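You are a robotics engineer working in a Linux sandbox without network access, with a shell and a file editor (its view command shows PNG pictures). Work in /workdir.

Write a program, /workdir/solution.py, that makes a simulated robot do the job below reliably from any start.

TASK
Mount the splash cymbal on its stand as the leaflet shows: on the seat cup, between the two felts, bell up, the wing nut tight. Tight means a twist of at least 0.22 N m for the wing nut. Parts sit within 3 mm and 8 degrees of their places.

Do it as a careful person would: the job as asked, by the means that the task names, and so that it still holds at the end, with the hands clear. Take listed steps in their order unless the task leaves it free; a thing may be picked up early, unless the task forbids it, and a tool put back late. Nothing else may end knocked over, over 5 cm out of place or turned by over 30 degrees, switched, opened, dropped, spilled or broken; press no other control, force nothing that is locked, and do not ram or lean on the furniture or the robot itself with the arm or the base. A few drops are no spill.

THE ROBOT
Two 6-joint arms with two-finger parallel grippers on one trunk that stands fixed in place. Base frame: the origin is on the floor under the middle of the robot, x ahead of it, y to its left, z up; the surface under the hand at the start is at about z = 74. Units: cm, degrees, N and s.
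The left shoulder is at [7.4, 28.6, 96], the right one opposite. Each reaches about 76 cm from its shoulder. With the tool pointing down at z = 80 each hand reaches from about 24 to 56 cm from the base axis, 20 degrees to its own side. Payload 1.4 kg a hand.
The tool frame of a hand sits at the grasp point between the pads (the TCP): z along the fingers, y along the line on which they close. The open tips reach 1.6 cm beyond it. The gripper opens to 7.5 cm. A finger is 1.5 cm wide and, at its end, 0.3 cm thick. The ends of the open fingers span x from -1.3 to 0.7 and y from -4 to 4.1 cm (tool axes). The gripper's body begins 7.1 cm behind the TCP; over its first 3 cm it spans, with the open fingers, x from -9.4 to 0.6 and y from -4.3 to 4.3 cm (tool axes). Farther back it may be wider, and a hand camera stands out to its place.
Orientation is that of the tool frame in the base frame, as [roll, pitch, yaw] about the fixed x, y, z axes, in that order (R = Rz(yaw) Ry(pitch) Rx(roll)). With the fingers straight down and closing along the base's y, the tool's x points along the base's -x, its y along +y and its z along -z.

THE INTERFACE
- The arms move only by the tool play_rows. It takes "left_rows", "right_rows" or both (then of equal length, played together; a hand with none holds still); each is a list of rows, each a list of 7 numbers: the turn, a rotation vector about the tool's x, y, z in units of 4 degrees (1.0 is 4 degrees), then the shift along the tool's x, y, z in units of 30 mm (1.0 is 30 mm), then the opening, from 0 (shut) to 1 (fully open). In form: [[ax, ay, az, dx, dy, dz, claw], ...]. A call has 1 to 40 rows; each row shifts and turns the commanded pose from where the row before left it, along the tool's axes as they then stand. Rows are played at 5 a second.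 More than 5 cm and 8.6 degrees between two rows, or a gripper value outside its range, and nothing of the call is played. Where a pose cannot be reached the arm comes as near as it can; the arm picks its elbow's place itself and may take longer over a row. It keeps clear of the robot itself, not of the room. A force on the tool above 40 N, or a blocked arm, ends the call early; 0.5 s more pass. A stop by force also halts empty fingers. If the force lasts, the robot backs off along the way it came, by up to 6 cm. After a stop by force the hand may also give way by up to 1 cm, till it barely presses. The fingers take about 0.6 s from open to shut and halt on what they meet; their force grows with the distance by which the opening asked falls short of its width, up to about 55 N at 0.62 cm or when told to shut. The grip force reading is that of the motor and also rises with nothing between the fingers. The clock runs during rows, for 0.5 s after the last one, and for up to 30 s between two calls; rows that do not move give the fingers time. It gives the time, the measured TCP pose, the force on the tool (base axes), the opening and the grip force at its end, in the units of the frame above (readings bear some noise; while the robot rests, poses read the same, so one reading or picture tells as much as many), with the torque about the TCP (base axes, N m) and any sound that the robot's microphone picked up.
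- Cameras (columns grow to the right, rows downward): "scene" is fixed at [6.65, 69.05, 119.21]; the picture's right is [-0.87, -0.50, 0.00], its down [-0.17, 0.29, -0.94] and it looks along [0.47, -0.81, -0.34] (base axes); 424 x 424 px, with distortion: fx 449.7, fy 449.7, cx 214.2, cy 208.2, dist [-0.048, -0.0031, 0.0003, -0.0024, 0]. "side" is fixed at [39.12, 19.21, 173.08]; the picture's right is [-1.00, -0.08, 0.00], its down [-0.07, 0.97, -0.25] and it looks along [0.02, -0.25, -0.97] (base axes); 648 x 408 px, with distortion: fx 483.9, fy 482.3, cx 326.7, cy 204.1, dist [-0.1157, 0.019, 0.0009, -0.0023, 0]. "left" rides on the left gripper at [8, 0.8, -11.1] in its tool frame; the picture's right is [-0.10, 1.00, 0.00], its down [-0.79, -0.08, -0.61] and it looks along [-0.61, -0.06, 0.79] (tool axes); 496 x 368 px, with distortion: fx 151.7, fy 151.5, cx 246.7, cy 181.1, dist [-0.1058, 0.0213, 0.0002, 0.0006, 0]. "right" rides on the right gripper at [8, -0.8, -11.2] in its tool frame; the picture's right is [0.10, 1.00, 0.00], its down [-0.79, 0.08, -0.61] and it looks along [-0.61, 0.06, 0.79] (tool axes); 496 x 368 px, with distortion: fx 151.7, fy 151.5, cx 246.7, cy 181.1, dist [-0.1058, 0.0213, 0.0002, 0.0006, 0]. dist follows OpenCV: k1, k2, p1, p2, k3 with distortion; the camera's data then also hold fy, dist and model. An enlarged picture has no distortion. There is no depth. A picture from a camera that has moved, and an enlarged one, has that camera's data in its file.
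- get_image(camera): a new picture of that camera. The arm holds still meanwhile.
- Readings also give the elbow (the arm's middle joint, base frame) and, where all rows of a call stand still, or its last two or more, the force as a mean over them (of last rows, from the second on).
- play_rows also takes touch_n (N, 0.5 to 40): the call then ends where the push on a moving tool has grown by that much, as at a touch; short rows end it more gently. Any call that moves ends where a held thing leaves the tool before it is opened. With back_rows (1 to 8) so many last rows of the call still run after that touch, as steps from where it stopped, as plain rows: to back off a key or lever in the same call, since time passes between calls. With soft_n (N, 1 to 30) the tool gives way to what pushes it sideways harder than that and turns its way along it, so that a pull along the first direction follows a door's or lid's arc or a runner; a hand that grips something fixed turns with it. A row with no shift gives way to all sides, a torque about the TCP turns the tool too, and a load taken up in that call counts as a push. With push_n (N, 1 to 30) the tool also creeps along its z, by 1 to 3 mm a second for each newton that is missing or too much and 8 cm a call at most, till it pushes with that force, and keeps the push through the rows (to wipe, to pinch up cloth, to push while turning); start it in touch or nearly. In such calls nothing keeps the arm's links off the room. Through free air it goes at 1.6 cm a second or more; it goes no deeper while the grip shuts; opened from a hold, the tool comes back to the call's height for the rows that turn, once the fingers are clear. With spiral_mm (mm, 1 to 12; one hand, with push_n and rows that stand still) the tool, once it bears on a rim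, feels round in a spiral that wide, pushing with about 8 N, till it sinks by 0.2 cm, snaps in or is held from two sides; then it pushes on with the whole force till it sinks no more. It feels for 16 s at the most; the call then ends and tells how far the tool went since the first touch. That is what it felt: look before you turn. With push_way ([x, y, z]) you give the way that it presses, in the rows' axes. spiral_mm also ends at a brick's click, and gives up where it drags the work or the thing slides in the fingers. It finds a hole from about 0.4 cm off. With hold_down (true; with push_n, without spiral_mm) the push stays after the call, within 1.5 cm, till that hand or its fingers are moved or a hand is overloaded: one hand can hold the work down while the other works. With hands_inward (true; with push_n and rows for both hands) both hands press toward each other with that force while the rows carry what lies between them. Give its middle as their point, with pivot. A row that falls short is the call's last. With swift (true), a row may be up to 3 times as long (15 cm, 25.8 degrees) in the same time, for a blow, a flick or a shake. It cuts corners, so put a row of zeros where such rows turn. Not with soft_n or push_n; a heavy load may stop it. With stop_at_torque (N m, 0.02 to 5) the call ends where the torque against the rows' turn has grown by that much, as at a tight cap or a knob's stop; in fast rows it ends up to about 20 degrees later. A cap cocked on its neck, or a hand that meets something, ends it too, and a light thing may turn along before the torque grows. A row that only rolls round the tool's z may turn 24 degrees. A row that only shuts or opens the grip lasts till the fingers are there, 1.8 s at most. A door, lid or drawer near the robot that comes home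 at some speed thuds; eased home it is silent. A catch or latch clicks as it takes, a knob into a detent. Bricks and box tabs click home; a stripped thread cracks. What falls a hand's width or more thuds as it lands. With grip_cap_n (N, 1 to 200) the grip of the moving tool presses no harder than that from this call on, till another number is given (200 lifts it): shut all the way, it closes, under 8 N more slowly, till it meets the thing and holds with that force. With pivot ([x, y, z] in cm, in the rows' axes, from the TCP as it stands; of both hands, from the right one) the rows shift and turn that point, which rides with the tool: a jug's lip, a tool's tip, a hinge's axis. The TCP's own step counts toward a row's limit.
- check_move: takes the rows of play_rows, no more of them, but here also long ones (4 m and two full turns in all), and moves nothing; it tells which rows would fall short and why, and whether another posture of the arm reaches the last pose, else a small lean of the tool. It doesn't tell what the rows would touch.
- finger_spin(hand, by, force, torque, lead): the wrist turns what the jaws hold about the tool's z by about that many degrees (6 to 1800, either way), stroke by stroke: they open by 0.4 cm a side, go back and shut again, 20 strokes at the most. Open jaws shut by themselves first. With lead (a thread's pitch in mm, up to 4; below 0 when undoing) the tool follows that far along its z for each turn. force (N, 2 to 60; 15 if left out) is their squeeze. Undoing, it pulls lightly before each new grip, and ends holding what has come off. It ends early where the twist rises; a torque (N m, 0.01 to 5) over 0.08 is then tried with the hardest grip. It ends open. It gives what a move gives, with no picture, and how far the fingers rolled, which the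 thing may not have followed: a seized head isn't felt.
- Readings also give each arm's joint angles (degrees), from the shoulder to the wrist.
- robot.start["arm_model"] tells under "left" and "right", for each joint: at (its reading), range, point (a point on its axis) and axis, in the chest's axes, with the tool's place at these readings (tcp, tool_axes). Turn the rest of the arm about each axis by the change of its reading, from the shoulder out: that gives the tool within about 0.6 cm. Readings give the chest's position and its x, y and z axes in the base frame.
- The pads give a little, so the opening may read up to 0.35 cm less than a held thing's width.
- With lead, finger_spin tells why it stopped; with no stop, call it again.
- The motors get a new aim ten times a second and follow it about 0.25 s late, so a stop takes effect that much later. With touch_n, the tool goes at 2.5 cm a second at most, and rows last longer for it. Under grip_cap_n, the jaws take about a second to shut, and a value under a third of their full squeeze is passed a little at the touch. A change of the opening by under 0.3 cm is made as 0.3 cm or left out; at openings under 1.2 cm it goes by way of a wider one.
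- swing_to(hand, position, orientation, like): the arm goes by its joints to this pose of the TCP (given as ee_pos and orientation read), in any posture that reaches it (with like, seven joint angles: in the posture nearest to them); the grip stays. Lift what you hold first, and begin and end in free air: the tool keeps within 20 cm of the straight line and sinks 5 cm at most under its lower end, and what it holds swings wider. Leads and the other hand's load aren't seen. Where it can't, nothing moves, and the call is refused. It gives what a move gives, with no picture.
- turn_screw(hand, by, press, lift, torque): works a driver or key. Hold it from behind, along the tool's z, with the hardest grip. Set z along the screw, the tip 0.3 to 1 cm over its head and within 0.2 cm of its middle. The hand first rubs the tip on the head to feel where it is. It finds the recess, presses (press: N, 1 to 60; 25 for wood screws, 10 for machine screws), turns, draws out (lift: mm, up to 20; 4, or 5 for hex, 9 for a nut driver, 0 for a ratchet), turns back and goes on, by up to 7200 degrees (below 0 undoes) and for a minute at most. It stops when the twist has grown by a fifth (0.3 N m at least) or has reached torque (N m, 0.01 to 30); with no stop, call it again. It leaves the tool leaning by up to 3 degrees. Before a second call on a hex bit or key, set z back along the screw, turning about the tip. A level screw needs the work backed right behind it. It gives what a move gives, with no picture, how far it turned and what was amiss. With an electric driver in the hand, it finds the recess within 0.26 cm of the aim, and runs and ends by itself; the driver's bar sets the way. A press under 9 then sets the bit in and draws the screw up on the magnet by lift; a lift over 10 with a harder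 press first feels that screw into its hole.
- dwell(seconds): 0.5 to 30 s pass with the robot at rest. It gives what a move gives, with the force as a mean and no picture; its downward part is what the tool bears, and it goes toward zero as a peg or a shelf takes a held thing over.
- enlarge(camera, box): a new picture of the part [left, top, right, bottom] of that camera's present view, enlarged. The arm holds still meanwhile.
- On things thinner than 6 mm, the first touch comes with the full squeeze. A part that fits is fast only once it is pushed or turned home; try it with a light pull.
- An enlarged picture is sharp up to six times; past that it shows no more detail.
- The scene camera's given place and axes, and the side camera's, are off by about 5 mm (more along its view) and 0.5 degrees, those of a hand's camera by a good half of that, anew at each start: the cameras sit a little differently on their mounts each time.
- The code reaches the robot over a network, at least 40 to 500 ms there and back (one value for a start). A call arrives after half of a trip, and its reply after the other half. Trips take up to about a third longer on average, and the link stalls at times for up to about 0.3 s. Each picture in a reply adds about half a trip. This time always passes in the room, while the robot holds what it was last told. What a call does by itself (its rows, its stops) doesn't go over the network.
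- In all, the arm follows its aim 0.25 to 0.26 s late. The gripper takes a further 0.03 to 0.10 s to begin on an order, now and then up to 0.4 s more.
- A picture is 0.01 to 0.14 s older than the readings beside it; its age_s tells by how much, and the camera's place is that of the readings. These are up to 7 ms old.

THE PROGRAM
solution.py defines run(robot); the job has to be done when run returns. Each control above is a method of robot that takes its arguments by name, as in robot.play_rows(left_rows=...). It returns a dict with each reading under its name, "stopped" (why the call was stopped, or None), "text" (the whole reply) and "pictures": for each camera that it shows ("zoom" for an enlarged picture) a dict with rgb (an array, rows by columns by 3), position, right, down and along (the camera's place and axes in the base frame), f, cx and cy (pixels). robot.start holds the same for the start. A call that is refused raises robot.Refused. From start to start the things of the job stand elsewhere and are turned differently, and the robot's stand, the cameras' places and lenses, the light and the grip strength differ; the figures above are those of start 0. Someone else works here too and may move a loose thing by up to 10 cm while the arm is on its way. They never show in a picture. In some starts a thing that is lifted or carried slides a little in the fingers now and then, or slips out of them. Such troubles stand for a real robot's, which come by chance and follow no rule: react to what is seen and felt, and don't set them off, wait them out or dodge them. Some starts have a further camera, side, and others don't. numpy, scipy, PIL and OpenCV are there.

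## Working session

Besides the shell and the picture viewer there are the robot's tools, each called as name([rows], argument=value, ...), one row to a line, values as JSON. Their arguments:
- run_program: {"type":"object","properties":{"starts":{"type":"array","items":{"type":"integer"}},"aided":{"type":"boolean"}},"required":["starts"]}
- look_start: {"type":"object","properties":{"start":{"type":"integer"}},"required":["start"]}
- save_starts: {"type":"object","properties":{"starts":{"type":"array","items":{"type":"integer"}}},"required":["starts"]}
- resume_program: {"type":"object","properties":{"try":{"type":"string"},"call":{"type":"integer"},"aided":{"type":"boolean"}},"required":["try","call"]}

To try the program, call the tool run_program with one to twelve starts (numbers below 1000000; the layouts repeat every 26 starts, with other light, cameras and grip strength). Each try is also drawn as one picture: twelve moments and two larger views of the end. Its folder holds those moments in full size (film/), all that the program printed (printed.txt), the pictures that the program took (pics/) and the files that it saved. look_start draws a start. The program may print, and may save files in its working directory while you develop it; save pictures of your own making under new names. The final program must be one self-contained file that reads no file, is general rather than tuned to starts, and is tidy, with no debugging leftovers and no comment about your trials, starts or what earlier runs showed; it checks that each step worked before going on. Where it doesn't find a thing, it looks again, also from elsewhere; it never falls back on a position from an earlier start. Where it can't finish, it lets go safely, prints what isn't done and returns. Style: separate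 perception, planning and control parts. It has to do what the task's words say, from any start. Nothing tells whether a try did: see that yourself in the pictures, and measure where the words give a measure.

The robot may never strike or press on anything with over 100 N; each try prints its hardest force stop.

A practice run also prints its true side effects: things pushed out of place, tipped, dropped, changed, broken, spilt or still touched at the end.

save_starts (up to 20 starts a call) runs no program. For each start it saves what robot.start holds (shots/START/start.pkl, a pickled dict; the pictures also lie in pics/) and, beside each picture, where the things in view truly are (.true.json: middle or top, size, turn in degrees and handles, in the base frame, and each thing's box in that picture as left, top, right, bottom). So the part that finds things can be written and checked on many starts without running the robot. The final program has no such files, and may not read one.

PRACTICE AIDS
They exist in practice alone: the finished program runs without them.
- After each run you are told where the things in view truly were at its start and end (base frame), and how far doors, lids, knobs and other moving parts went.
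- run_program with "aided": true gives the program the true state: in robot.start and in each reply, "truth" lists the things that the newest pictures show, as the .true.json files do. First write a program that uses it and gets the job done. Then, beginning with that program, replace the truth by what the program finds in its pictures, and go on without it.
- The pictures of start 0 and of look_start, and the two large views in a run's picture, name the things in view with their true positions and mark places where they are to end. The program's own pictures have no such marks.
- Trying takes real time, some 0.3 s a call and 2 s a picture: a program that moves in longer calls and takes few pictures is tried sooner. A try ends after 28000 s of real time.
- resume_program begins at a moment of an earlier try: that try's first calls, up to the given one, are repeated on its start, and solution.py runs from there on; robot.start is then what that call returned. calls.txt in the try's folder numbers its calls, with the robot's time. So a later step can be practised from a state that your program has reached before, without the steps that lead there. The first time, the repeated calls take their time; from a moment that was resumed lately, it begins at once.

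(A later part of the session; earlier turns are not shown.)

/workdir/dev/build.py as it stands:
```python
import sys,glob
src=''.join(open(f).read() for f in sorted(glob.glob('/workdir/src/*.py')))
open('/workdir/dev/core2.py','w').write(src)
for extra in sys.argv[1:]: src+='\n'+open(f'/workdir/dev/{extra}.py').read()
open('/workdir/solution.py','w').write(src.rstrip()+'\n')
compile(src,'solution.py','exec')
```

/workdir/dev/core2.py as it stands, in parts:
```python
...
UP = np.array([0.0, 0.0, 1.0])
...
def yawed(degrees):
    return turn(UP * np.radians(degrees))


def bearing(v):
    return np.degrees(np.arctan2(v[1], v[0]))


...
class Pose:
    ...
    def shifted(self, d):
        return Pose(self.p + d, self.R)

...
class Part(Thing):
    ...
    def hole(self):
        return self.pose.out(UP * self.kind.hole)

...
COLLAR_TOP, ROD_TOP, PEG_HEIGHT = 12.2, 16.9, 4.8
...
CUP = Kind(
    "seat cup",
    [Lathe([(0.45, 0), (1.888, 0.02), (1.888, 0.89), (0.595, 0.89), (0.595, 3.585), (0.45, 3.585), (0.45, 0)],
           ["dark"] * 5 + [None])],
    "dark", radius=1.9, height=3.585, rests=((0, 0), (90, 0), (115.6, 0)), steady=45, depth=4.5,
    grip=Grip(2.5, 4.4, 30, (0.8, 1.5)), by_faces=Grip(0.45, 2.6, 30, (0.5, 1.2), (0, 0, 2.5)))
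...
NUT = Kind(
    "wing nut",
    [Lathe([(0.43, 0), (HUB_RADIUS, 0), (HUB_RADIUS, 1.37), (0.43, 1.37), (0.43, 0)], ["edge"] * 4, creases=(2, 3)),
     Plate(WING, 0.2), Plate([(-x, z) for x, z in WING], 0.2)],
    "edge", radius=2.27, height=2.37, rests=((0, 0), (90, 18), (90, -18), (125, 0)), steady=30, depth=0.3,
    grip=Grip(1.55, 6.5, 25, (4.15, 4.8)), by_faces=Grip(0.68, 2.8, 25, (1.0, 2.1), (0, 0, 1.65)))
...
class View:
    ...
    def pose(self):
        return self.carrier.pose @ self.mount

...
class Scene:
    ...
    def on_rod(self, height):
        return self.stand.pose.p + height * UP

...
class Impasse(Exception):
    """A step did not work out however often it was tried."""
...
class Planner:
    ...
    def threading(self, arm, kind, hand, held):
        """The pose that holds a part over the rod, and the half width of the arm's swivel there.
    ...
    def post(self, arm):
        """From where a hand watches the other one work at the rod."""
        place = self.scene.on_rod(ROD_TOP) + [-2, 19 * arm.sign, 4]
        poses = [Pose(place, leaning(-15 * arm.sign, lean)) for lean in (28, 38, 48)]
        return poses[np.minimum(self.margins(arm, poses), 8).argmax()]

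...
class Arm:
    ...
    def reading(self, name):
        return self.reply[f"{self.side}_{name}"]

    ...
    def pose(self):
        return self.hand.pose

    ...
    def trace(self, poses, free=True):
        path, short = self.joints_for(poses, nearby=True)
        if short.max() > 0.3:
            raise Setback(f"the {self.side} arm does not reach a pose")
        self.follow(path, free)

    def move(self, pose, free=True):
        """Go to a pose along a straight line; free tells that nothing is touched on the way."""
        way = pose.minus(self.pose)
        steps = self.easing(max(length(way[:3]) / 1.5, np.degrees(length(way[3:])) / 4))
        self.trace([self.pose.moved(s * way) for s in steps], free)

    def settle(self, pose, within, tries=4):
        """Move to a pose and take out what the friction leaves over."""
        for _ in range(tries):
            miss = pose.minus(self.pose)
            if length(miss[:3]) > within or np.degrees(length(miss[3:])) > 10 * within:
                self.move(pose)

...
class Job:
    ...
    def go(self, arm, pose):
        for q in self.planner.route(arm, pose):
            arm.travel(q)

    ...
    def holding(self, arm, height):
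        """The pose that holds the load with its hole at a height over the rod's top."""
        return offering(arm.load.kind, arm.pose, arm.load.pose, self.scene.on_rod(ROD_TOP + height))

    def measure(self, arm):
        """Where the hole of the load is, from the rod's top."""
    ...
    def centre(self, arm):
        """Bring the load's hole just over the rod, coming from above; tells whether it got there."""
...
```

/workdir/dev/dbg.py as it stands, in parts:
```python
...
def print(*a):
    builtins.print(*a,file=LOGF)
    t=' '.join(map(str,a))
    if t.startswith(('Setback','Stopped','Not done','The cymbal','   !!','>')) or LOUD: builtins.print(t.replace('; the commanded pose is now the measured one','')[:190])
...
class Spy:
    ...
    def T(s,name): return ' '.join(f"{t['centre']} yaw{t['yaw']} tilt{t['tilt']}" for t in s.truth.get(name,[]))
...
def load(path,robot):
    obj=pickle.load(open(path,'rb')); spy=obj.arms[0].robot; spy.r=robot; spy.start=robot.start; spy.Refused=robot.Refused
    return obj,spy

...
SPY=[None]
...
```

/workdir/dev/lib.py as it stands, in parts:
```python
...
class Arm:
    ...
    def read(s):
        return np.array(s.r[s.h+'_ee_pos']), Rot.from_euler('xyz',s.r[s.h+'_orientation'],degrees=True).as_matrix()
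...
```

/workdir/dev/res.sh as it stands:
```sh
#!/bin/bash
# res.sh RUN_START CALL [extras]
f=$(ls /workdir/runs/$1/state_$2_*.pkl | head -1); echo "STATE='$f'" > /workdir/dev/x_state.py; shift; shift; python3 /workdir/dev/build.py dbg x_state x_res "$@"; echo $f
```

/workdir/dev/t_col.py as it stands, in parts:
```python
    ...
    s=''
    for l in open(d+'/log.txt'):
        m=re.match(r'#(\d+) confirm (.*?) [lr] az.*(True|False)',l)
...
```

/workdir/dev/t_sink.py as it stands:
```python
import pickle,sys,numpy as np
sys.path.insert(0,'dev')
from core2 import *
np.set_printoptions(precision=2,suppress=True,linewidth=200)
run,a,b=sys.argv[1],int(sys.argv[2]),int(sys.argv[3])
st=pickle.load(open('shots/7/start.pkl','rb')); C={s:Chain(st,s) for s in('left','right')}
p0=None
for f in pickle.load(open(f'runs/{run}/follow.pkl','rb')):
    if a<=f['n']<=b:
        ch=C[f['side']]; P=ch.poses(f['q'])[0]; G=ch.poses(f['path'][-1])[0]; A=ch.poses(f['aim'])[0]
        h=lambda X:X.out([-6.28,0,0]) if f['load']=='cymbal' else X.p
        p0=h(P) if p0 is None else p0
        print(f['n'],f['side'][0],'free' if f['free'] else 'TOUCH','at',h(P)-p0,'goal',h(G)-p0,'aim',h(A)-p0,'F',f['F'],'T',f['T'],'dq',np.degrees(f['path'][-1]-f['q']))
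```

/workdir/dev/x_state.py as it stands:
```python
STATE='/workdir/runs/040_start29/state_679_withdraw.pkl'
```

```bash
cd /workdir; grep -H "sink" runs/039_start*/log.txt runs/048_start*/log.txt | sed 's/runs\///; s/\/log.txt//' | awk '{printf "%s %s %s %s | ", $1,$3,$4,$5} END{print ""}'; sed -n '/saved.*mount2/,/saved.*mount3/p' runs/048_start85/log.txt | cut -c1-200 | head -70
```

```text
039_start52:#69 -0.6 7 True | 039_start52:#233 -1.6 13 True | 039_start53:#151 -1.9 6 True | 039_start53:#207 -1.6 7 True | 039_start54:#211 -1.6 3 True | 039_start55:#154 -1.9 13 True | 039_start57:#157 -1.6 16 True | 039_start58:#59 -1.2 13 True | 039_start59:#57 -1.2 7 True | 039_start60:#149 -1.9 9 True | 039_start62:#107 -1.6 13 True | 039_start62:#162 -1.9 6 True | 048_start78:#204 -1.9 19 False | 048_start78:#239 -1.9 19 False | 048_start78:#261 -1.9 7 True | 048_start80:#154 -1.9 6 True | 048_start80:#203 -1.6 4 True | 048_start82:#64 -0.6 6 True | 048_start82:#117 -1.6 4 True | 048_start83:#57 -1.2 6 True | 048_start84:#174 -1.9 7 True | 048_start85:#177 -1.9 16 False | 048_start85:#209 -1.9 19 False | 048_start85:#240 -1.9 18 False | 048_start85:#272 -1.9 18 False | 048_start85:#307 -1.9 19 False | 048_start85:#336 -1.9 16 False | 048_start85:#436 -1.6 4 True | 048_start86:#113 -1.6 4 True | 048_start86:#189 -1.9 18 False | 048_start86:#220 -1.9 18 False | 048_start87:#158 -1.9 18 False | 048_start87:#181 -1.9 7 True | 048_start88:#183 -1.9 16 True | 048_start89:#50 -0.6 6 True | 
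saved 115 mount2
#120 look l board 0.98 stand 0.89 d [ 0.46 -0.25  0.02] [-0.61  0.49  0.22]
#121 confirm cymbal l az-50 l85 True 0.96 [-0.15 -0.04  0.02] t0 [array([0.39, 0.78], dtype=float32)]
#126 take True w 0.19 F [1.8, 0.3, -0.5] off [0.02 0.04 0.1 ]
#133 look l board 1.00 stand 0.64 d [ 0.38  0.04 -0.39] [ 0.01 -0.27  0.02]
#137 gauge cymbal True 0.74 rod 0.68 hole [ 0.18 -0.24  2.48] t5.4 y-14 d [ 0.19 -0.14  0.21] | truth [45.2, 6.9, 93.7] y-105.0 t5 tint [0.36 0.66] [0.37 0.63] [0.29 0.42] [0.26 0.38]
#147 gauge cymbal True 0.91 rod 0.68 hole [-0.22 -0.22  0.41] t4.9 y-14 d [-0.08 -0.13 -0.01] | truth [44.9, 7.0, 91.6] y-105.0 t5 tint [0.34 0.79] [0.37 0.72] [0.23 0.42] [0.3 0.5]
#158 gauge cymbal True 0.93 rod 0.65 hole [0.11 0.05 0.49] t5.2 y-14 d [ 0.05 -0.02 -0.03] | truth [45.2, 7.2, 91.7] y-105.0 t5 tint [0.34 0.76] [0.36 0.75] [0.28 0.42] [0.29 0.46]
#177 sink -1.9 16 False
#177 lower False az-66 l85 F [-2.3, 0.9, 1.7] w 0.16
#187 gauge cymbal True 0.93 rod 0.65 hole [-0.01 -0.07  0.45] t5.0 y-15 d [-0.02 -0.11 -0.08] | truth [45.1, 7.1, 91.6] y-106.0 t5 tint [0.35 0.78] [0.36 0.72] [0.29 0.43] [0.29 0.47]
#209 sink -1.9 19 False
#209 lower False az-67 l86 F [-2.6, 0.1, 1.4] w 0.16
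#219 gauge cymbal True 0.91 rod 0.66 hole [-0.03 -0.02  0.54] t5.3 y-15 d [ 0.02 -0.   -0.08] | truth [45.1, 7.2, 91.7] y-106.0 t5 tint [0.35 0.76] [0.36 0.72] [0.2  0.43] [0.31 0.49]
#240 sink -1.9 18 False
#240 lower False az-66 l85 F [-1.5, 0.4, 0.1] w 0.16
#251 gauge cymbal True 0.89 rod 0.64 hole [ 0.05 -0.03  0.55] t4.8 y-14 d [-0.04  0.03  0.01] | truth [45.2, 7.2, 91.7] y-105.0 t5 tint [0.35 0.75] [0.36 0.71] [0.25 0.25] [0.31 0.51]
#272 sink -1.9 18 False
#272 lower False az-65 l85 F [-1.5, 0.5, 0.5] w 0.16
#285 gauge cymbal True 0.93 rod 0.63 hole [0.09 0.03 0.78] t5.3 y-13 d [ 0.06 -0.03 -0.02] | truth [45.2, 7.2, 92.0] y-105.0 t5 tint [0.34 0.74] [0.35 0.69] [0.2  0.43] [0.31 0.48]
#307 sink -1.9 19 False
#307 lower False az-65 l86 F [-1.6, 0.1, 2.5] w 0.16
#317 gauge cymbal True 0.88 rod 0.65 hole [ 0.08 -0.02  0.48] t4.9 y-14 d [-0.01 -0.03 -0.05] | truth [45.2, 7.2, 91.7] y-105.0 t5 tint [0.34 0.77] [0.36 0.71] [0.28 0.32] [0.31 0.54]
#336 sink -1.9 16 False
#336 lower False az-65 l85 F [-1.8, 0.4, 1.9] w 0.16
Setback: the cymbal does not go on the rod.
#346 down az-51 l85 0.16 [45.63 25.33 80.54] t5 | truth [45.1, 25.3, 80.5] y-91.0 t5 [-1.4, 0.4, 0.7]
#351 look l board 0.90 stand 0.05 d [-0.02 -0.   -0.02] [-0.08  0.01  0.12]
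#352 find cymbal l True 0.97 [0.37 0.63] [45.6  25.43 80.37] t0 y2 | truth [45.2, 25.3, 80.4] y-90.0 t0
#357 confirm cymbal l az-50 l85 True 0.97 [ 0.15 -0.02 -0.04] t0 [array([0.38, 0.78], dtype=float32)]
#361 take True w 0.19 F [0.6, 0.4, 0.6] off [ 0.01 -0.01  0.08]
#372 gauge cymbal True 0.75 rod 0.66 hole [-0.18 -0.08  2.63] t4.8 y-12 d [-0.07 -0.11  0.43] | truth [44.9, 7.1, 93.8] y-106.0 t5 tint [0.35 0.68] [0.39 0.64] [0.28 0.44] [0.28 0.4 ]
#382 gauge cymbal True 0.88 rod 0.68 hole [-0.05 -0.14  0.37] t5.2 y-12 d [ 0.04 -0.13 -0.  ] | truth [45.1, 7.1, 91.5] y-106.0 t5 tint [0.36 0.77] [0.37 0.74] [0.14 0.18] [0.3  0.43]
#393 gauge cymbal True 0.98 rod 0.70 hole [ 0.1   0.08 -2.45] t4.7 y-13 d [-0.03  0.08 -0.13] | truth [45.2, 7.1, 88.8] y-106.0 t5 tint [0.38 0.82] [0.35 0.65] [0.32 0.79]
#393 lower True az-65 l84 F [-3.0, 0.1, -0.1] w 0.19
#398 look l board 0.90 stand 0.35 d [-0.08 -0.19  0.15] [-0.14  0.25  0.02]
#402 gauge cymbal True 0.93 rod 0.78 hole [-0.02 -0.06 -2.45] t0.0 y-12 d [0.03 0.01 0.16] | truth [45.1, 7.1, 88.7] y-106.0 t0 tint [0.38 0.82] [0.34 0.61] [0.31 0.5 ] [0.35 0.6 ]
saved 402 mount3
```

```bash
cd /workdir; python3 dev/t_sink.py 048_start85 150 180; ls runs/048_start85/*.pkl
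```

```text
150 l free at [0. 0. 0.] goal [-0.   -0.07 -0.24] aim [ 0.27 -0.01  0.22] F [-1.8, -0.4, -1.0] T [0.06, -0.08, 0.02] dq [ 0.1   0.19 -0.11  0.44  0.11  0.16]
151 l free at [-0.05 -0.11 -0.34] goal [ 0.   -0.07 -0.25] aim [ 0.3  -0.18 -0.11] F [-1.3, 0.0, -1.1] T [0.04, -0.09, 0.01] dq [-0.04 -0.19 -0.1   0.45  0.01 -0.14]
152 l free at [ 0.09  0.02 -0.89] goal [ 0.   -0.08 -0.95] aim [ 0.45  0.07 -0.57] F [-2.4, 0.1, -0.5] T [0.03, -0.09, 0.04] dq [ 0.11  0.17  0.16 -0.65 -0.02  0.46]
159 l TOUCH at [-0.06 -0.11 -1.33] goal [-0.03 -0.04 -1.33] aim [-0.07 -0.14 -1.46] F [0.7, 0.4, -1.2] T [0.04, -0.11, -0.03] dq [-0.08  0.12  0.03 -0.42  0.03  0.22]
160 l TOUCH at [-0.1  -0.01 -2.1 ] goal [-0.02 -0.07 -2.01] aim [ 0.23 -0.05 -1.65] F [-2.1, 0.3, 0.2] T [0.04, -0.09, 0.01] dq [ 0.08  0.   -0.17 -0.05  0.09  0.16]
161 l TOUCH at [ 0.1  -0.2  -2.32] goal [-0.02 -0.08 -2.69] aim [ 0.31 -0.21 -2.36] F [-1.4, 0.5, -0.3] T [0.04, -0.07, 0.01] dq [-0.1   0.09  0.38  0.32  0.18 -0.36]
162 l TOUCH at [ 0.28 -0.13 -2.25] goal [-0.   -0.13 -3.36] aim [ 0.44 -0.   -3.05] F [-1.9, 0.5, 1.1] T [-0.03, 0.01, 0.01] dq [ 0.11  0.57  0.53  1.24  0.5  -0.94]
163 l free at [ 0.04 -0.25 -2.13] goal [ 0.18 -0.14 -1.75] aim [ 0.28 -0.26 -0.59] F [0.6, -0.1, -2.1] T [-0.01, -0.11, -0.02] dq [-0.12 -0.37 -0.08 -0.09  0.1   0.12]
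164 l free at [ 0.2  -0.16 -1.72] goal [ 0.18 -0.15 -1.75] aim [0.81 0.01 0.23] F [-0.3, 0.1, -2.9] T [0.07, -0.12, 0.01] dq [ 0.04 -0.16  0.19  0.24  0.29 -0.37]
165 l TOUCH at [ 0.29 -0.36 -2.28] goal [ 0.17 -0.16 -3.37] aim [ 0.56 -0.23 -2.88] F [-1.2, -0.6, 2.9] T [-0.05, 0.09, 0.03] dq [-0.1   0.56  0.39  1.44  0.69 -1.  ]
166 l free at [-0.26 -0.11 -1.83] goal [-0.16 -0.17 -1.77] aim [ 0.08  0.01 -0.47] F [2.4, -0.4, -3.6] T [0.02, -0.09, 0.0] dq [ 0.08 -0.1  -0.34  0.75  0.07 -0.31]
167 l free at [-0.13 -0.25 -1.64] goal [-0.15 -0.18 -1.78] aim [ 0.41 -0.3   0.03] F [-0.1, -0.6, -1.8] T [0.04, -0.05, -0.02] dq [-0.09  0.07  0.03  0.23 -0.06 -0.14]
168 l TOUCH at [ 0.02 -0.28 -2.16] goal [-0.16 -0.18 -3.39] aim [ 0.19 -0.13 -2.89] F [-1.9, 0.1, 1.1] T [0.02, 0.01, 0.01] dq [ 0.    1.04  0.36  0.45  0.55 -0.34]
169 l free at [ 0.06 -0.07 -1.64] goal [ 0.1  -0.04 -1.68] aim [ 0.37  0.14 -0.38] F [1.7, -0.6, -3.2] T [0.02, -0.09, -0.01] dq [-0.06  0.3  -0.15 -0.46 -0.15  0.08]
170 l TOUCH at [ 0.22 -0.14 -2.38] goal [ 0.09 -0.05 -3.39] aim [ 0.46  0.03 -2.93] F [-2.1, -1.1, 1.5] T [0.0, -0.01, 0.02] dq [-0.05  0.85  0.11  0.88  0.25 -1.33]
171 l free at [-0.03 -0.29 -2.22] goal [-0.06 -0.35 -1.79] aim [ 0.15 -0.41 -0.52] F [1.1, -0.2, -2.9] T [0.05, -0.1, -0.03] dq [ 0.09 -0.74  0.27  0.22  0.13 -0.07]
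172 l free at [ 0.03 -0.27 -1.74] goal [-0.06 -0.35 -1.79] aim [ 0.12 -0.44 -0.33] F [1.8, -0.3, -1.7] T [0.05, -0.1, -0.04] dq [ 0.13 -0.12  0.23  0.11  0.15 -0.09]
173 l TOUCH at [ 0.19 -0.37 -2.15] goal [-0.07 -0.35 -3.4 ] aim [ 0.33 -0.48 -2.77] F [-1.0, -0.2, 1.4] T [-0.02, 0.05, 0.02] dq [ 0.07  0.89  0.41  0.92  0.39 -0.61]
174 l free at [-0.07 -0.08 -1.69] goal [-0.06 -0.07 -1.67] aim [ 0.27  0.13 -0.25] F [1.3, -0.6, -2.3] T [0.03, -0.05, -0.04] dq [-0.02 -0.21 -0.06  0.74 -0.04 -0.49]
175 l TOUCH at [ 0.12 -0.19 -2.09] goal [-0.07 -0.07 -3.4 ] aim [ 0.3  -0.02 -2.74] F [-0.4, -0.9, 1.8] T [-0.01, 0.0, 0.0] dq [-0.04  1.31  0.37 -0.12  0.47  0.03]
176 l free at [ 0.12 -0.37 -1.55] goal [ 0.11 -0.36 -1.63] aim [ 0.3  -0.44 -0.2 ] F [2.6, -0.8, -3.2] T [0.05, -0.13, 0.0] dq [-0.01  0.26  0.   -0.52 -0.06  0.09]
177 l TOUCH at [ 0.23 -0.55 -2.26] goal [ 0.1  -0.37 -3.4 ] aim [ 0.38 -0.56 -2.8 ] F [-2.3, 0.9, 1.7] T [-0.02, -0.03, 0.0] dq [-0.08  1.24  0.41 -0.59  0.61 -0.15]
178 l TOUCH at [ 0.15 -0.33  0.15] goal [ 0.1  -0.34  0.01] aim [ 0.17 -0.26  1.46] F [1.5, -0.3, -2.2] T [0.05, -0.07, 0.02] dq [ 0.01  0.1   0.06  0.01 -0.06  0.34]
179 l free at [-0.   -0.29  0.99] goal [ 0.1  -0.34  0.71] aim [ 0.13 -0.26  2.13] F [3.5, -0.5, -3.1] T [0.05, -0.08, 0.05] dq [ 0.03  0.63 -0.39 -0.13 -0.08 -0.03]
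180 l free at [ 0.1  -0.39 -0.35] goal [ 0.08 -0.31 -0.29] aim [ 0.54 -0.42  0.19] F [-1.8, 0.2, -1.4] T [0.05, 0.0, 0.0] dq [-0.07 -0.08  0.19 -0.35  0.06  0.  ]
runs/048_start85/follow.pkl
runs/048_start85/state_0_survey.pkl
runs/048_start85/state_115_mount2.pkl
runs/048_start85/state_12_mount0.pkl
runs/048_start85/state_402_mount3.pkl
runs/048_start85/state_446_fasten4.pkl
runs/048_start85/state_65_mount1.pkl
runs/048_start85/state_874_withdraw.pkl
```

```bash
cd /workdir; cat dev/x_res.py dev/x_off.py dev/x_short.py; sed -i 's/\[-6.28,0,0\]/[6.28,0,0]/' dev/t_sink.py; python3 dev/t_sink.py 048_start85 158 180 | cut -c1-150; ls runs/048_start8[678]/state*mount2* runs/048_start78/state*mount2*
```

```text
def run(robot):
    job=resume(robot,STATE)
    def survey(j): pass
    Job.survey=survey
    for step in job.do, job.leave:
        try: step()
        except Impasse as e: print('Stopped',e)
    print('>',job.undone()); log('end')
# threading with a deliberate sideways error, again and again
def _thread(self,arm,part):
    other=self.scene.other(arm)
    self.go(arm,self.planner.threading(arm,part.kind,arm.pose,part.pose)[0]); self.go(other,self.planner.post(other)); self.measure(arm)
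    H=Job.holding
    for k in range(8):
        self.go(arm,self.planner.threading(arm,part.kind,arm.pose,part.pose)[0])
        d=0.17*yawed(45*k)[:,0]
        self.centre(arm); Job.holding=lambda s,a,h:H(s,a,h).shifted(d); n=len(STIRS)
        ok=self.lower(arm); Job.holding=H
        print('> off',part.kind.name,d,ok,STIRS[n:],SPY[0].T('cymbal stand'))
        arm.move(self.holding(arm,1.5),free=False)
    raise SystemExit
STIRS=[]
hook(Job,'sink',lambda r,c,j,a,h:SPY[0].n-c>1 and STIRS.append(f'{h:.1f}:{(SPY[0].n-c)//2}{r}'),lambda j,a,h:SPY[0].n)
_t0=Job.thread
def _t(self,arm,part):
    if part.kind.name in OFF:
        try: _thread(self,arm,part)
        except SystemExit: pass
    _t0(self,arm,part)
Job.thread=_t; OFF=('cymbal','seat cup')
def _do(self):
    self.persevere(self.survey)
    for part in self.scene.parts[:3]: self.persevere(self.mount,part)
Job.do=_do

def _short(self,nut):
    self.mount(nut); self.tight=True
Job.fasten=_short
159 l TOUCH at [0. 0. 0.] goal [ 0.04  0.05 -0.01] aim [ 0.01 -0.02  0.06] F [0.7, 0.4, -1.2] T [0.04, -0.11, -0.03] dq [-0.08  0.12  0.03 -0.42  0.03
160 l TOUCH at [-0.04  0.11 -0.77] goal [ 0.04  0.05 -0.69] aim [ 0.25  0.18 -0.29] F [-2.1, 0.3, 0.2] T [0.04, -0.09, 0.01] dq [ 0.08  0.   -0.17 -0.
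161 l TOUCH at [ 0.12 -0.03 -1.08] goal [ 0.04  0.04 -1.37] aim [ 0.35 -0.06 -1.02] F [-1.4, 0.5, -0.3] T [0.04, -0.07, 0.01] dq [-0.1   0.09  0.38  0
162 l TOUCH at [ 0.25  0.11 -1.18] goal [ 0.03  0.03 -2.05] aim [ 0.48  0.11 -1.85] F [-1.9, 0.5, 1.1] T [-0.03, 0.01, 0.01] dq [ 0.11  0.57  0.53  1.
163 l free at [ 0.06 -0.04 -0.74] goal [ 0.21  0.03 -0.44] aim [ 0.28 -0.05  0.58] F [0.6, -0.1, -2.1] T [-0.01, -0.11, -0.02] dq [-0.12 -0.37 -0.08 -
164 l free at [ 0.22  0.05 -0.38] goal [ 0.22  0.02 -0.45] aim [0.82 0.13 1.2 ] F [-0.3, 0.1, -2.9] T [0.07, -0.12, 0.01] dq [ 0.04 -0.16  0.19  0.24 
165 l TOUCH at [ 0.23 -0.04 -1.21] goal [ 0.21  0.01 -2.07] aim [ 0.58 -0.06 -1.74] F [-1.2, -0.6, 2.9] T [-0.05, 0.09, 0.03] dq [-0.1   0.56  0.39  1
166 l free at [-0.23  0.06 -0.52] goal [-0.12 -0.   -0.47] aim [0.11 0.13 0.64] F [2.4, -0.4, -3.6] T [0.02, -0.09, 0.0] dq [ 0.08 -0.1  -0.34  0.75  
167 l free at [-0.11 -0.07 -0.38] goal [-0.12 -0.01 -0.48] aim [ 0.39 -0.12  0.96] F [-0.1, -0.6, -1.8] T [0.04, -0.05, -0.02] dq [-0.09  0.07  0.03  
168 l TOUCH at [-0.03  0.   -1.14] goal [-0.13 -0.01 -2.09] aim [ 0.17  0.12 -1.74] F [-1.9, 0.1, 1.1] T [0.02, 0.01, 0.01] dq [ 0.    1.04  0.36  0.4
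169 l free at [ 0.11  0.08 -0.3 ] goal [ 0.13  0.13 -0.38] aim [0.4  0.26 0.73] F [1.7, -0.6, -3.2] T [0.02, -0.09, -0.01] dq [-0.06  0.3  -0.15 -0.46
170 l TOUCH at [ 0.22  0.09 -1.15] goal [ 0.12  0.13 -2.1 ] aim [ 0.45  0.28 -1.66] F [-2.1, -1.1, 1.5] T [0.0, -0.01, 0.02] dq [-0.05  0.85  0.11  0.
171 l free at [ 0.01 -0.11 -0.86] goal [-0.03 -0.18 -0.5 ] aim [ 0.14 -0.22  0.57] F [1.1, -0.2, -2.9] T [0.05, -0.1, -0.03] dq [ 0.09 -0.74  0.27  0.
172 l free at [ 0.06 -0.09 -0.47] goal [-0.03 -0.18 -0.5 ] aim [ 0.12 -0.25  0.73] F [1.8, -0.3, -1.7] T [0.05, -0.1, -0.04] dq [ 0.13 -0.12  0.23  0.
173 l TOUCH at [ 0.16 -0.14 -1.15] goal [-0.04 -0.18 -2.11] aim [ 0.33 -0.3  -1.68] F [-1.0, -0.2, 1.4] T [-0.02, 0.05, 0.02] dq [ 0.07  0.89  0.41  0
174 l free at [-0.03  0.09 -0.39] goal [-0.04  0.11 -0.39] aim [0.32 0.18 0.8 ] F [1.3, -0.6, -2.3] T [0.03, -0.05, -0.04] dq [-0.02 -0.21 -0.06  0.74
175 l TOUCH at [ 0.07  0.09 -1.11] goal [-0.05  0.11 -2.11] aim [ 0.28  0.21 -1.66] F [-0.4, -0.9, 1.8] T [-0.01, 0.0, 0.0] dq [-0.04  1.31  0.37 -0.1
176 l free at [ 0.15 -0.2  -0.24] goal [ 0.14 -0.19 -0.34] aim [ 0.33 -0.3   1.  ] F [2.6, -0.8, -3.2] T [0.05, -0.13, 0.0] dq [-0.01  0.26  0.   -0.5
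177 l TOUCH at [ 0.18 -0.23 -1.14] goal [ 0.13 -0.19 -2.12] aim [ 0.36 -0.28 -1.58] F [-2.3, 0.9, 1.7] T [-0.02, -0.03, 0.0] dq [-0.08  1.24  0.41 -0.
178 l TOUCH at [ 0.11 -0.04  1.32] goal [ 0.07 -0.04  1.3 ] aim [0.09 0.09 2.5 ] F [1.5, -0.3, -2.2] T [0.05, -0.07, 0.02] dq [ 0.01  0.1   0.06  0.01
179 l free at [-0.02 -0.02  2.26] goal [ 0.07 -0.04  1.99] aim [0.07 0.08 3.33] F [3.5, -0.5, -3.1] T [0.05, -0.08, 0.05] dq [ 0.03  0.63 -0.39 -0.13 
180 l free at [ 0.08 -0.09  0.98] goal [ 0.06 -0.05  0.99] aim [ 0.52 -0.17  1.4 ] F [-1.8, 0.2, -1.4] T [0.05, 0.0, 0.0] dq [-0.07 -0.08  0.19 -0.35 
runs/048_start78/state_136_mount2.pkl
runs/048_start86/state_123_mount2.pkl
runs/048_start87/state_103_mount2.pkl
runs/048_start88/state_118_mount2.pkl
```

```bash
cd /workdir; cat > dev/x_rub.py <<'EOF'
# compare ways of finding the sleeve
R2=np.random.default_rng(5)
def caught(arm,goal): return arm.pose.p[2]-goal.p[2]>=0.5
def s_peck(self,arm,goal):
    for n,angle in enumerate((0,180,60,240,120,300)):
        if not caught(arm,goal): return n
        lag=arm.pose.p[2]-goal.p[2]; aside=goal.shifted(0.17*yawed(angle)[:,0])
        arm.settle(aside.shifted((lag+0.6)*UP),0.1,2); arm.move(aside,free=False)
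    return 6 if not caught(arm,goal) else 99
def s_rub(self,arm,goal,amp=0.4):
    low=bearing(arm.load.pose.R[:,2])
    for n,angle in enumerate((0,90,45,135,20,110)):
        if not caught(arm,goal): return n
        side=amp*yawed(low+angle)[:,0]
        arm.trace([goal.shifted(s*side) for s in np.sin(np.linspace(0,2*np.pi,17)[1:])],free=False)
    return 6 if not caught(arm,goal) else 99
def s_rub2(self,arm,goal): return s_rub(self,arm,goal,0.25)
def s_spiral(self,arm,goal):
    for n in range(6):
        if not caught(arm,goal): return n
        t=np.linspace(0,1,37)[1:]
        arm.trace([goal.shifted(0.3*np.sin(np.pi*s)*yawed((1440*s+60*n)*(-1)**n)[:,0]) for s in t],free=False)
    return 6 if not caught(arm,goal) else 99
WAYS=[s_peck,s_rub,s_rub2,s_spiral]
def _thread(self,arm,part):
    other=self.scene.other(arm)
    self.go(arm,self.planner.threading(arm,part.kind,arm.pose,part.pose)[0]); self.go(other,self.planner.post(other)); self.measure(arm)
    H=Job.holding; res={w.__name__:[] for w in WAYS}
    hs=np.linspace(0.1,-part.kind.depth,int(part.kind.depth/0.7)+2); hs=[h for h in hs if h>-2.0]
    for k in range(ROUNDS):
        self.go(arm,self.planner.threading(arm,part.kind,arm.pose,part.pose)[0])
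        self.centre(arm); d=ERR*yawed(360*k/ROUNDS)[:,0]
        for w in [WAYS[(i+k)%len(WAYS)] for i in range(len(WAYS))]:
            for h in hs:
                goal=self.holding(arm,h).shifted(d*(h<-0.3 or part.kind is CUP)); arm.move(goal,free=False)
                n=w(self,arm,goal)
                if n: break
            res[w.__name__].append(n)
            arm.move(self.holding(arm,0.8),free=False); arm.move(self.holding(arm,0.3),free=False)
        print('> rub',part.kind.name,d,{k_:v[-1] for k_,v in res.items()},SPY[0].T('cymbal stand'))
        arm.move(self.holding(arm,1.5),free=False)
    print('>',res)
    raise Impasse('test over')
ROUNDS=8; ERR=0.15
Job.thread=_thread
Job.leave=lambda s:None
EOF
bash dev/res.sh 048_start85 115 x_rub
```

```text
/workdir/runs/048_start85/state_115_mount2.pkl
```

resume_program(try="048_start85", call=115, aided=true)

```text
start 85: the program ran to its end; ended at 1041 s after 472 calls; force stops 0; side effects: splash cymbal is still touched; picture: runs/049_start85/film.png
truly, at the start (base frame, cm): seat cup middle [41.4, -6.7, 76.7], turned 14.0 degrees; cymbal felt middle [50.0, -5.5, 75.5], turned -90.0 degrees; splash cymbal middle [45.0, 25.0, 80.4], turned -90.0 degrees; cymbal felt middle [50.8, -12.1, 75.5], turned -4.0 degrees; wing nut middle [40.0, -14.0, 76.1], turned -65.0 degrees; cymbal stand middle [45.0, 7.0, 83.3], turned -90.0 degrees; grey parts board middle [45.0, 7.0, 77.8], turned -90.0 degrees
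truly, at the end (base frame, cm): seat cup middle [45.1, 7.1, 88.9], turned 37.0 degrees; cymbal felt middle [45.2, 7.0, 88.6], turned -89.0 degrees; splash cymbal middle [45.3, 7.1, 92.6], turned -106.0 degrees; cymbal felt middle [50.8, -12.1, 75.5], turned -4.0 degrees; wing nut middle [40.0, -14.0, 76.1], turned -65.0 degrees; cymbal stand middle [45.1, 7.1, 83.3], turned -90.0 degrees; grey parts board middle [45.0, 7.0, 77.8], turned -90.0 degrees; leaflet middle [78.3, -5.1, 87.3], turned -98.0 degrees
> rub cymbal [0.15 0.   0.  ] {'s_peck': 99, 's_rub': 1, 's_rub2': 99, 's_spiral': 99} [45.0, 7.0, 83.3] yaw-90.0 tilt0
> rub cymbal [0.11 0.11 0.  ] {'s_peck': 99, 's_rub': 3, 's_rub2': 99, 's_spiral': 99} [45.0, 7.0, 83.3] yaw-90.0 tilt0
> rub cymbal [0.   0.15 0.  ] {'s_peck': 2, 's_rub': 99, 's_rub2': 99, 's_spiral': 99} [45.1, 7.1, 83.3] yaw-90.0 tilt0
> rub cymbal [-0.11  0.11  0.  ] {'s_peck': 0, 's_rub': 0, 's_rub2': 0, 's_spiral': 2} [45.1, 7.1, 83.3] yaw-90.0 tilt0
> rub cymbal [-0.15  0.    0.  ] {'s_peck': 0, 's_rub': 0, 's_rub2': 0, 's_spiral': 0} [45.1, 7.1, 83.3] yaw-90.0 tilt0
> rub cymbal [-0.11 -0.11  0.  ] {'s_peck': 0, 's_rub': 3, 's_rub2': 0, 's_spiral': 2} [45.1, 7.1, 83.3] yaw-90.0 tilt0
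> rub cymbal [-0.   -0.15  0.  ] {'s_peck': 2, 's_rub': 1, 's_rub2': 0, 's_spiral': 0} [45.1, 7.1, 83.3] yaw-90.0 tilt0
> rub cymbal [ 0.11 -0.11  0.  ] {'s_peck': 5, 's_rub': 3, 's_rub2': 1, 's_spiral': 4} [45.1, 7.1, 83.3] yaw-90.0 tilt0
> {'s_peck': [99, 99, 2, 0, 0, 0, 2, 5], 's_rub': [1, 3, 99, 0, 0, 3, 1, 3], 's_rub2': [99, 99, 99, 0, 0, 0, 0, 1], 's_spiral': [99, 99, 99, 2, 0, 2, 0, 4]}
Stopped test over
> ['the cymbal is not mounted', 'the felt is not mounted', 'the wing nut is not mounted', 'the wing nut is not tight']
```

```bash
cd /workdir; python3 - <<'EOF'
import re
s=open('dev/x_rub.py').read()
s=s.replace("WAYS=[s_peck,s_rub,s_rub2,s_spiral]",'''def s_half(self,arm,goal,amp=0.5,press=0.5,angles=(0,90,45,135,20,110)):
    low=bearing(arm.load.pose.R[:,2])
    if not caught(arm,goal): return 0
    level=goal.shifted(max(arm.pose.p[2]-goal.p[2]-press,0)*UP); z0=arm.load.hole[2]; n=0
    for angle in angles:
        for s in 1,-1:
            n+=1; arm.move(level.shifted(s*amp*yawed(low+angle)[:,0]),free=False)
            print('   half',amp,press,angle,s,arm.load.hole-self.scene.on_rod(ROD_TOP),arm.reading('wrist_force'))
            if arm.load.hole[2]<z0-0.25:
                arm.move(goal,free=False)
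                if not caught(arm,goal): return n
    arm.move(goal,free=False)
    return n if not caught(arm,goal) else 99
def s_a(s,a,g): return s_half(s,a,g,0.5,0.5)
def s_b(s,a,g): return s_half(s,a,g,0.5,1.0)
def s_c(s,a,g): return s_half(s,a,g,0.8,0.7)
def s_d(s,a,g): return s_rub(s,a,g,0.65)
WAYS=[s_a,s_b,s_c,s_d]''')
open('dev/x_rub.py','w').write(s)
EOF
bash dev/res.sh 048_start85 115 x_rub
```

```text
/workdir/runs/048_start85/state_115_mount2.pkl
```

resume_program(try="048_start85", call=115, aided=true)

```text
start 85: the program ran to its end; ended at 722 s after 427 calls; force stops 0; side effects: splash cymbal is still touched; picture: runs/050_start85/film.png
truly, at the start (base frame, cm): seat cup middle [41.4, -6.7, 76.7], turned 14.0 degrees; cymbal felt middle [50.0, -5.5, 75.5], turned -90.0 degrees; splash cymbal middle [45.0, 25.0, 80.4], turned -90.0 degrees; cymbal felt middle [50.8, -12.1, 75.5], turned -4.0 degrees; wing nut middle [40.0, -14.0, 76.1], turned -65.0 degrees; cymbal stand middle [45.0, 7.0, 83.3], turned -90.0 degrees; grey parts board middle [45.0, 7.0, 77.8], turned -90.0 degrees
truly, at the end (base frame, cm): seat cup middle [45.0, 7.1, 88.9], turned 22.0 degrees; cymbal felt middle [44.9, 7.0, 88.6], turned -102.0 degrees; splash cymbal middle [45.0, 7.1, 92.8], turned -105.0 degrees; cymbal felt middle [50.8, -12.1, 75.5], turned -4.0 degrees; wing nut middle [40.0, -14.0, 76.1], turned -65.0 degrees; cymbal stand middle [45.0, 7.0, 83.3], turned -90.0 degrees; grey parts board middle [45.0, 7.0, 77.8], turned -90.0 degrees; leaflet middle [78.3, -5.1, 87.3], turned -98.0 degrees
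> rub cymbal [0.15 0.   0.  ] {'s_a': 8, 's_b': 10, 's_c': 3, 's_d': 3} [45.0, 7.0, 83.3] yaw-90.0 tilt0
> rub cymbal [0.11 0.11 0.  ] {'s_a': 2, 's_b': 0, 's_c': 3, 's_d': 0} [45.0, 7.0, 83.3] yaw-90.0 tilt0
> rub cymbal [0.   0.15 0.  ] {'s_a': 4, 's_b': 0, 's_c': 3, 's_d': 0} [45.0, 7.0, 83.3] yaw-90.0 tilt0
> rub cymbal [-0.11  0.11  0.  ] {'s_a': 0, 's_b': 6, 's_c': 0, 's_d': 0} [45.0, 7.0, 83.3] yaw-90.0 tilt0
> rub cymbal [-0.15  0.    0.  ] {'s_a': 4, 's_b': 0, 's_c': 0, 's_d': 0} [45.0, 7.0, 83.3] yaw-90.0 tilt0
> rub cymbal [-0.11 -0.11  0.  ] {'s_a': 0, 's_b': 3, 's_c': 3, 's_d': 0} [45.0, 7.0, 83.3] yaw-90.0 tilt0
> rub cymbal [-0.   -0.15  0.  ] {'s_a': 0, 's_b': 4, 's_c': 2, 's_d': 0} [45.0, 7.0, 83.3] yaw-90.0 tilt0
> rub cymbal [ 0.11 -0.11  0.  ] {'s_a': 2, 's_b': 4, 's_c': 0, 's_d': 1} [45.0, 7.0, 83.3] yaw-90.0 tilt0
> {'s_a': [8, 2, 4, 0, 4, 0, 0, 2], 's_b': [10, 0, 0, 6, 0, 3, 4, 4], 's_c': [3, 3, 3, 0, 0, 3, 2, 0], 's_d': [3, 0, 0, 0, 0, 0, 0, 1]}
Stopped test over
> ['the cymbal is not mounted', 'the felt is not mounted', 'the wing nut is not mounted', 'the wing nut is not tight']
```

```bash
cd /workdir; grep -E "half|rub|gauge" runs/050_start85/log.txt | cut -c1-110 | head -90
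```

```text
#137 gauge cymbal True 0.86 rod 0.65 hole [ 0.2  -0.15  2.47] t5.2 y-14 d [ 0.23 -0.12  0.24] | truth [45.2, 7
#147 gauge cymbal True 0.87 rod 0.68 hole [-0.05 -0.17  0.5 ] t4.8 y-14 d [ 0.03 -0.06  0.01] | truth [45.0, 7
#158 gauge cymbal True 0.92 rod 0.68 hole [-0.05 -0.09  0.54] t5.2 y-13 d [-0.04 -0.12 -0.05] | truth [45.0, 7
   half 0.5 0.5 0 1 [ 0.17 -0.32 -1.02] [-1.4, 0.3, 0.5]
   half 0.5 0.5 0 -1 [ 0.09  0.17 -0.96] [1.3, -0.8, -1.1]
   half 0.5 0.5 90 1 [ 0.3   0.15 -0.99] [-3.4, -1.7, 0.0]
   half 0.5 0.5 90 -1 [-0.29 -0.09 -0.94] [1.3, -0.8, -2.3]
   half 0.5 0.5 45 1 [ 0.21 -0.34 -1.02] [-2.7, -0.1, 0.3]
   half 0.5 0.5 45 -1 [-0.22  0.07 -1.19] [1.4, -0.9, -2.7]
   half 0.5 0.5 135 1 [ 0.05  0.13 -1.16] [-3.3, -2.5, -0.1]
   half 0.5 0.5 135 -1 [-0.16 -0.37 -1.35] [1.3, -0.8, -3.0]
   half 0.5 1.0 0 1 [ 0.13 -0.3  -1.  ] [-0.6, 1.3, 1.4]
   half 0.5 1.0 0 -1 [ 0.17  0.18 -0.99] [1.3, -0.9, 2.5]
   half 0.5 1.0 90 1 [ 0.28  0.04 -1.  ] [-1.2, -0.4, 2.1]
   half 0.5 1.0 90 -1 [-0.14 -0.09 -0.94] [2.4, 0.1, 0.3]
   half 0.5 1.0 45 1 [ 0.22 -0.22 -0.98] [-2.6, 0.7, 2.3]
   half 0.5 1.0 45 -1 [-0.04  0.05 -0.97] [2.2, 0.0, -0.9]
   half 0.5 1.0 135 1 [ 0.1   0.1  -1.03] [-2.0, -1.3, 2.0]
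   half 0.5 1.0 135 -1 [-0.03 -0.22 -1.06] [0.9, 0.3, 2.1]
   half 0.5 1.0 20 1 [ 0.12 -0.37 -1.06] [-2.1, 1.1, 1.0]
   half 0.5 1.0 20 -1 [-0.13  0.2  -1.54] [1.3, -1.3, -2.4]
   half 0.8 0.7 0 1 [ 0.09 -0.44 -0.98] [-2.2, 2.6, 1.4]
   half 0.8 0.7 0 -1 [-0.11  0.25 -1.12] [2.1, -2.6, -2.7]
   half 0.8 0.7 90 1 [ 0.16  0.02 -1.36] [-5.7, 0.2, 1.1]
> rub cymbal [0.15 0.   0.  ] {'s_a': 8, 's_b': 10, 's_c': 3, 's_d': 3} [45.0, 7.0, 83.3] yaw-90.0 tilt0
#220 gauge cymbal True 0.89 rod 0.67 hole [-0.06 -0.05  0.37] t5.0 y-15 d [-0.05 -0.1  -0.11] | truth [45.0, 7
   half 0.8 0.7 0 1 [ 0.13 -0.47 -1.08] [-1.2, 0.7, 0.9]
   half 0.8 0.7 0 -1 [-0.06  0.18 -1.18] [0.3, -3.6, 2.0]
   half 0.8 0.7 90 1 [ 0.17  0.06 -1.59] [-3.2, -0.2, -0.1]
   half 0.5 0.5 0 1 [ 0.05 -0.32 -1.12] [-0.9, 0.7, 0.5]
   half 0.5 0.5 0 -1 [-0.12  0.15 -1.4 ] [2.6, -2.9, -2.3]
> rub cymbal [0.11 0.11 0.  ] {'s_a': 2, 's_b': 0, 's_c': 3, 's_d': 0} [45.0, 7.0, 83.3] yaw-90.0 tilt0
#264 gauge cymbal True 0.97 rod 0.72 hole [-0.01  0.09  0.39] t5.1 y-14 d [ 0.02  0.08 -0.01] | truth [45.0, 7
   half 0.8 0.7 0 1 [ 0.13 -0.42 -1.18] [-2.0, 1.5, 1.4]
   half 0.8 0.7 0 -1 [-0.06  0.25 -1.33] [2.0, -3.3, -1.5]
   half 0.8 0.7 90 1 [ 0.27  0.16 -1.46] [-2.0, -1.3, -0.1]
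   half 0.5 0.5 0 1 [ 0.22 -0.21 -1.22] [-1.0, -0.3, 0.1]
   half 0.5 0.5 0 -1 [-0.05  0.18 -1.38] [4.0, -2.0, -2.1]
   half 0.5 0.5 90 1 [ 0.14  0.21 -1.41] [-1.8, -1.8, -0.5]
   half 0.5 0.5 90 -1 [-0.22 -0.07 -1.57] [1.3, 0.3, -2.2]
> rub cymbal [0.   0.15 0.  ] {'s_a': 4, 's_b': 0, 's_c': 3, 's_d': 0} [45.0, 7.0, 83.3] yaw-90.0 tilt0
#310 gauge cymbal True 0.73 rod 0.63 hole [-0.19 -0.01  0.97] t5.1 y-14 d [0.02 0.1  0.26] | truth [44.9, 7.2,
#321 gauge cymbal True 0.75 rod 0.63 hole [-0.01 -0.05  0.55] t5.0 y-15 d [ 0.01 -0.02 -0.05] | truth [45.1, 7
   half 0.5 1.0 0 1 [ 0.02 -0.14 -0.89] [-0.3, 0.9, 3.1]
   half 0.5 1.0 0 -1 [ 0.04  0.25 -0.9 ] [1.6, -1.1, 2.2]
   half 0.5 1.0 90 1 [ 0.24  0.2  -0.88] [-2.0, -0.3, 1.7]
   half 0.5 1.0 90 -1 [-0.11 -0.03 -0.83] [2.9, 0.2, -0.5]
   half 0.5 1.0 45 1 [ 0.2  -0.09 -0.87] [-3.1, 0.9, 2.0]
   half 0.5 1.0 45 -1 [-0.26  0.24 -1.3 ] [1.8, -1.4, -2.5]
> rub cymbal [-0.11  0.11  0.  ] {'s_a': 0, 's_b': 6, 's_c': 0, 's_d': 0} [45.0, 7.0, 83.3] yaw-90.0 tilt0
#363 gauge cymbal True 0.88 rod 0.65 hole [ 0.22 -0.13  0.31] t4.9 y-16 d [ 0.12 -0.21 -0.22] | truth [45.3, 7
#371 gauge cymbal True 0.76 rod 0.66 hole [-0.03 -0.    0.54] t4.8 y-15 d [-0.01  0.    0.04] | truth [45.1, 7
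   half 0.5 0.5 0 1 [-0.06 -0.4  -0.87] [1.1, 0.4, -0.7]
   half 0.5 0.5 0 -1 [-0.24  0.12 -1.01] [2.0, -2.7, -2.1]
   half 0.5 0.5 90 1 [-0.    0.09 -1.14] [-1.3, 0.1, -0.1]
   half 0.5 0.5 90 -1 [-0.39 -0.14 -1.32] [1.2, 0.5, -3.0]
> rub cymbal [-0.15  0.    0.  ] {'s_a': 4, 's_b': 0, 's_c': 0, 's_d': 0} [45.0, 7.0, 83.3] yaw-90.0 tilt0
#411 gauge cymbal True 0.89 rod 0.67 hole [ 0.12 -0.12  0.31] t4.9 y-15 d [ 0.02 -0.21 -0.23] | truth [45.3, 7
#421 gauge cymbal True 0.89 rod 0.67 hole [ 0.05 -0.03  0.54] t5.0 y-15 d [-0.01 -0.01 -0.03] | truth [45.2, 7
   half 0.5 1.0 0 1 [ 0.11 -0.53 -1.1 ] [-1.5, 1.3, 1.6]
   half 0.5 1.0 0 -1 [-0.03 -0.01 -1.21] [0.7, 0.3, -0.9]
   half 0.5 1.0 90 1 [ 0.07 -0.06 -1.88] [-3.1, 0.0, -0.1]
   half 0.8 0.7 0 1 [ 0.08 -0.58 -1.08] [-2.0, 2.9, 0.9]
   half 0.8 0.7 0 -1 [-0.16  0.1  -1.3 ] [2.3, -3.8, -1.9]
   half 0.8 0.7 90 1 [ 0.14 -0.02 -1.42] [-3.0, -0.4, 0.0]
> rub cymbal [-0.11 -0.11  0.  ] {'s_a': 0, 's_b': 3, 's_c': 3, 's_d': 0} [45.0, 7.0, 83.3] yaw-90.0 tilt0
#463 gauge cymbal True 0.93 rod 0.65 hole [-0.02  0.08  0.57] t5.1 y-15 d [0.06 0.06 0.03] | truth [45.1, 7.3,
   half 0.8 0.7 0 1 [ 0.14 -0.49 -1.04] [-2.6, 2.4, 1.2]
   half 0.8 0.7 0 -1 [-0.1   0.17 -1.34] [2.4, -1.9, -2.8]
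   half 0.5 1.0 0 1 [ 0.17 -0.34 -1.01] [-2.4, 1.4, 1.7]
   half 0.5 1.0 0 -1 [ 0.09  0.11 -1.06] [0.9, -1.1, 2.9]
   half 0.5 1.0 90 1 [ 0.24 -0.16 -1.04] [-1.0, 0.0, 2.4]
   half 0.5 1.0 90 -1 [-0.33 -0.18 -1.28] [2.0, -0.3, -1.0]
> rub cymbal [-0.   -0.15  0.  ] {'s_a': 0, 's_b': 4, 's_c': 2, 's_d': 0} [45.0, 7.0, 83.3] yaw-90.0 tilt0
#508 gauge cymbal True 0.98 rod 0.73 hole [0.07 0.08 0.44] t4.8 y-16 d [ 0.   -0.01 -0.17] | truth [45.1, 7.2,
   half 0.5 0.5 0 1 [ 0.19 -0.35 -1.25] [-1.3, 1.2, 1.0]
   half 0.5 0.5 0 -1 [-0.08  0.14 -1.59] [1.2, -0.8, -3.0]
   half 0.5 1.0 0 1 [ 0.28 -0.44 -1.3 ] [-0.6, 1.8, 0.0]
   half 0.5 1.0 0 -1 [ 0.11  0.09 -1.26] [3.0, -1.4, -1.0]
   half 0.5 1.0 90 1 [ 0.34 -0.05 -1.32] [-2.5, -0.8, 1.5]
   half 0.5 1.0 90 -1 [-0.24 -0.19 -1.89] [2.4, 1.5, -2.9]
> rub cymbal [ 0.11 -0.11  0.  ] {'s_a': 2, 's_b': 4, 's_c': 0, 's_d': 1} [45.0, 7.0, 83.3] yaw-90.0 tilt0
```

```bash
cd /workdir; python3 - <<'EOF'
s=open('dev/x_rub.py').read()
s=s.replace("WAYS=[s_a,s_b,s_c,s_d]","def s_e(s,a,g): return s_rub(s,a,g,0.85)\nWAYS=[s_peck,s_d,s_e]")
s=s.replace("ROUNDS=8; ERR=0.15\nJob.thread=_thread\n","""ROUNDS=6; ERR=0.2
_t0=Job.thread
def _t(self,arm,part):
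    if part.kind is NUT: raise Impasse('over')
    if not hasattr(part,'tested'):
        part.tested=True
        try: _thread(self,arm,part)
        except SystemExit: pass
    _t0(self,arm,part)
Job.thread=_t
""").replace("raise Impasse('test over')","raise SystemExit")
open('dev/x_rub.py','w').write(s)
EOF
python3 dev/build.py dbg x_rub
```

```text
(no output)
```

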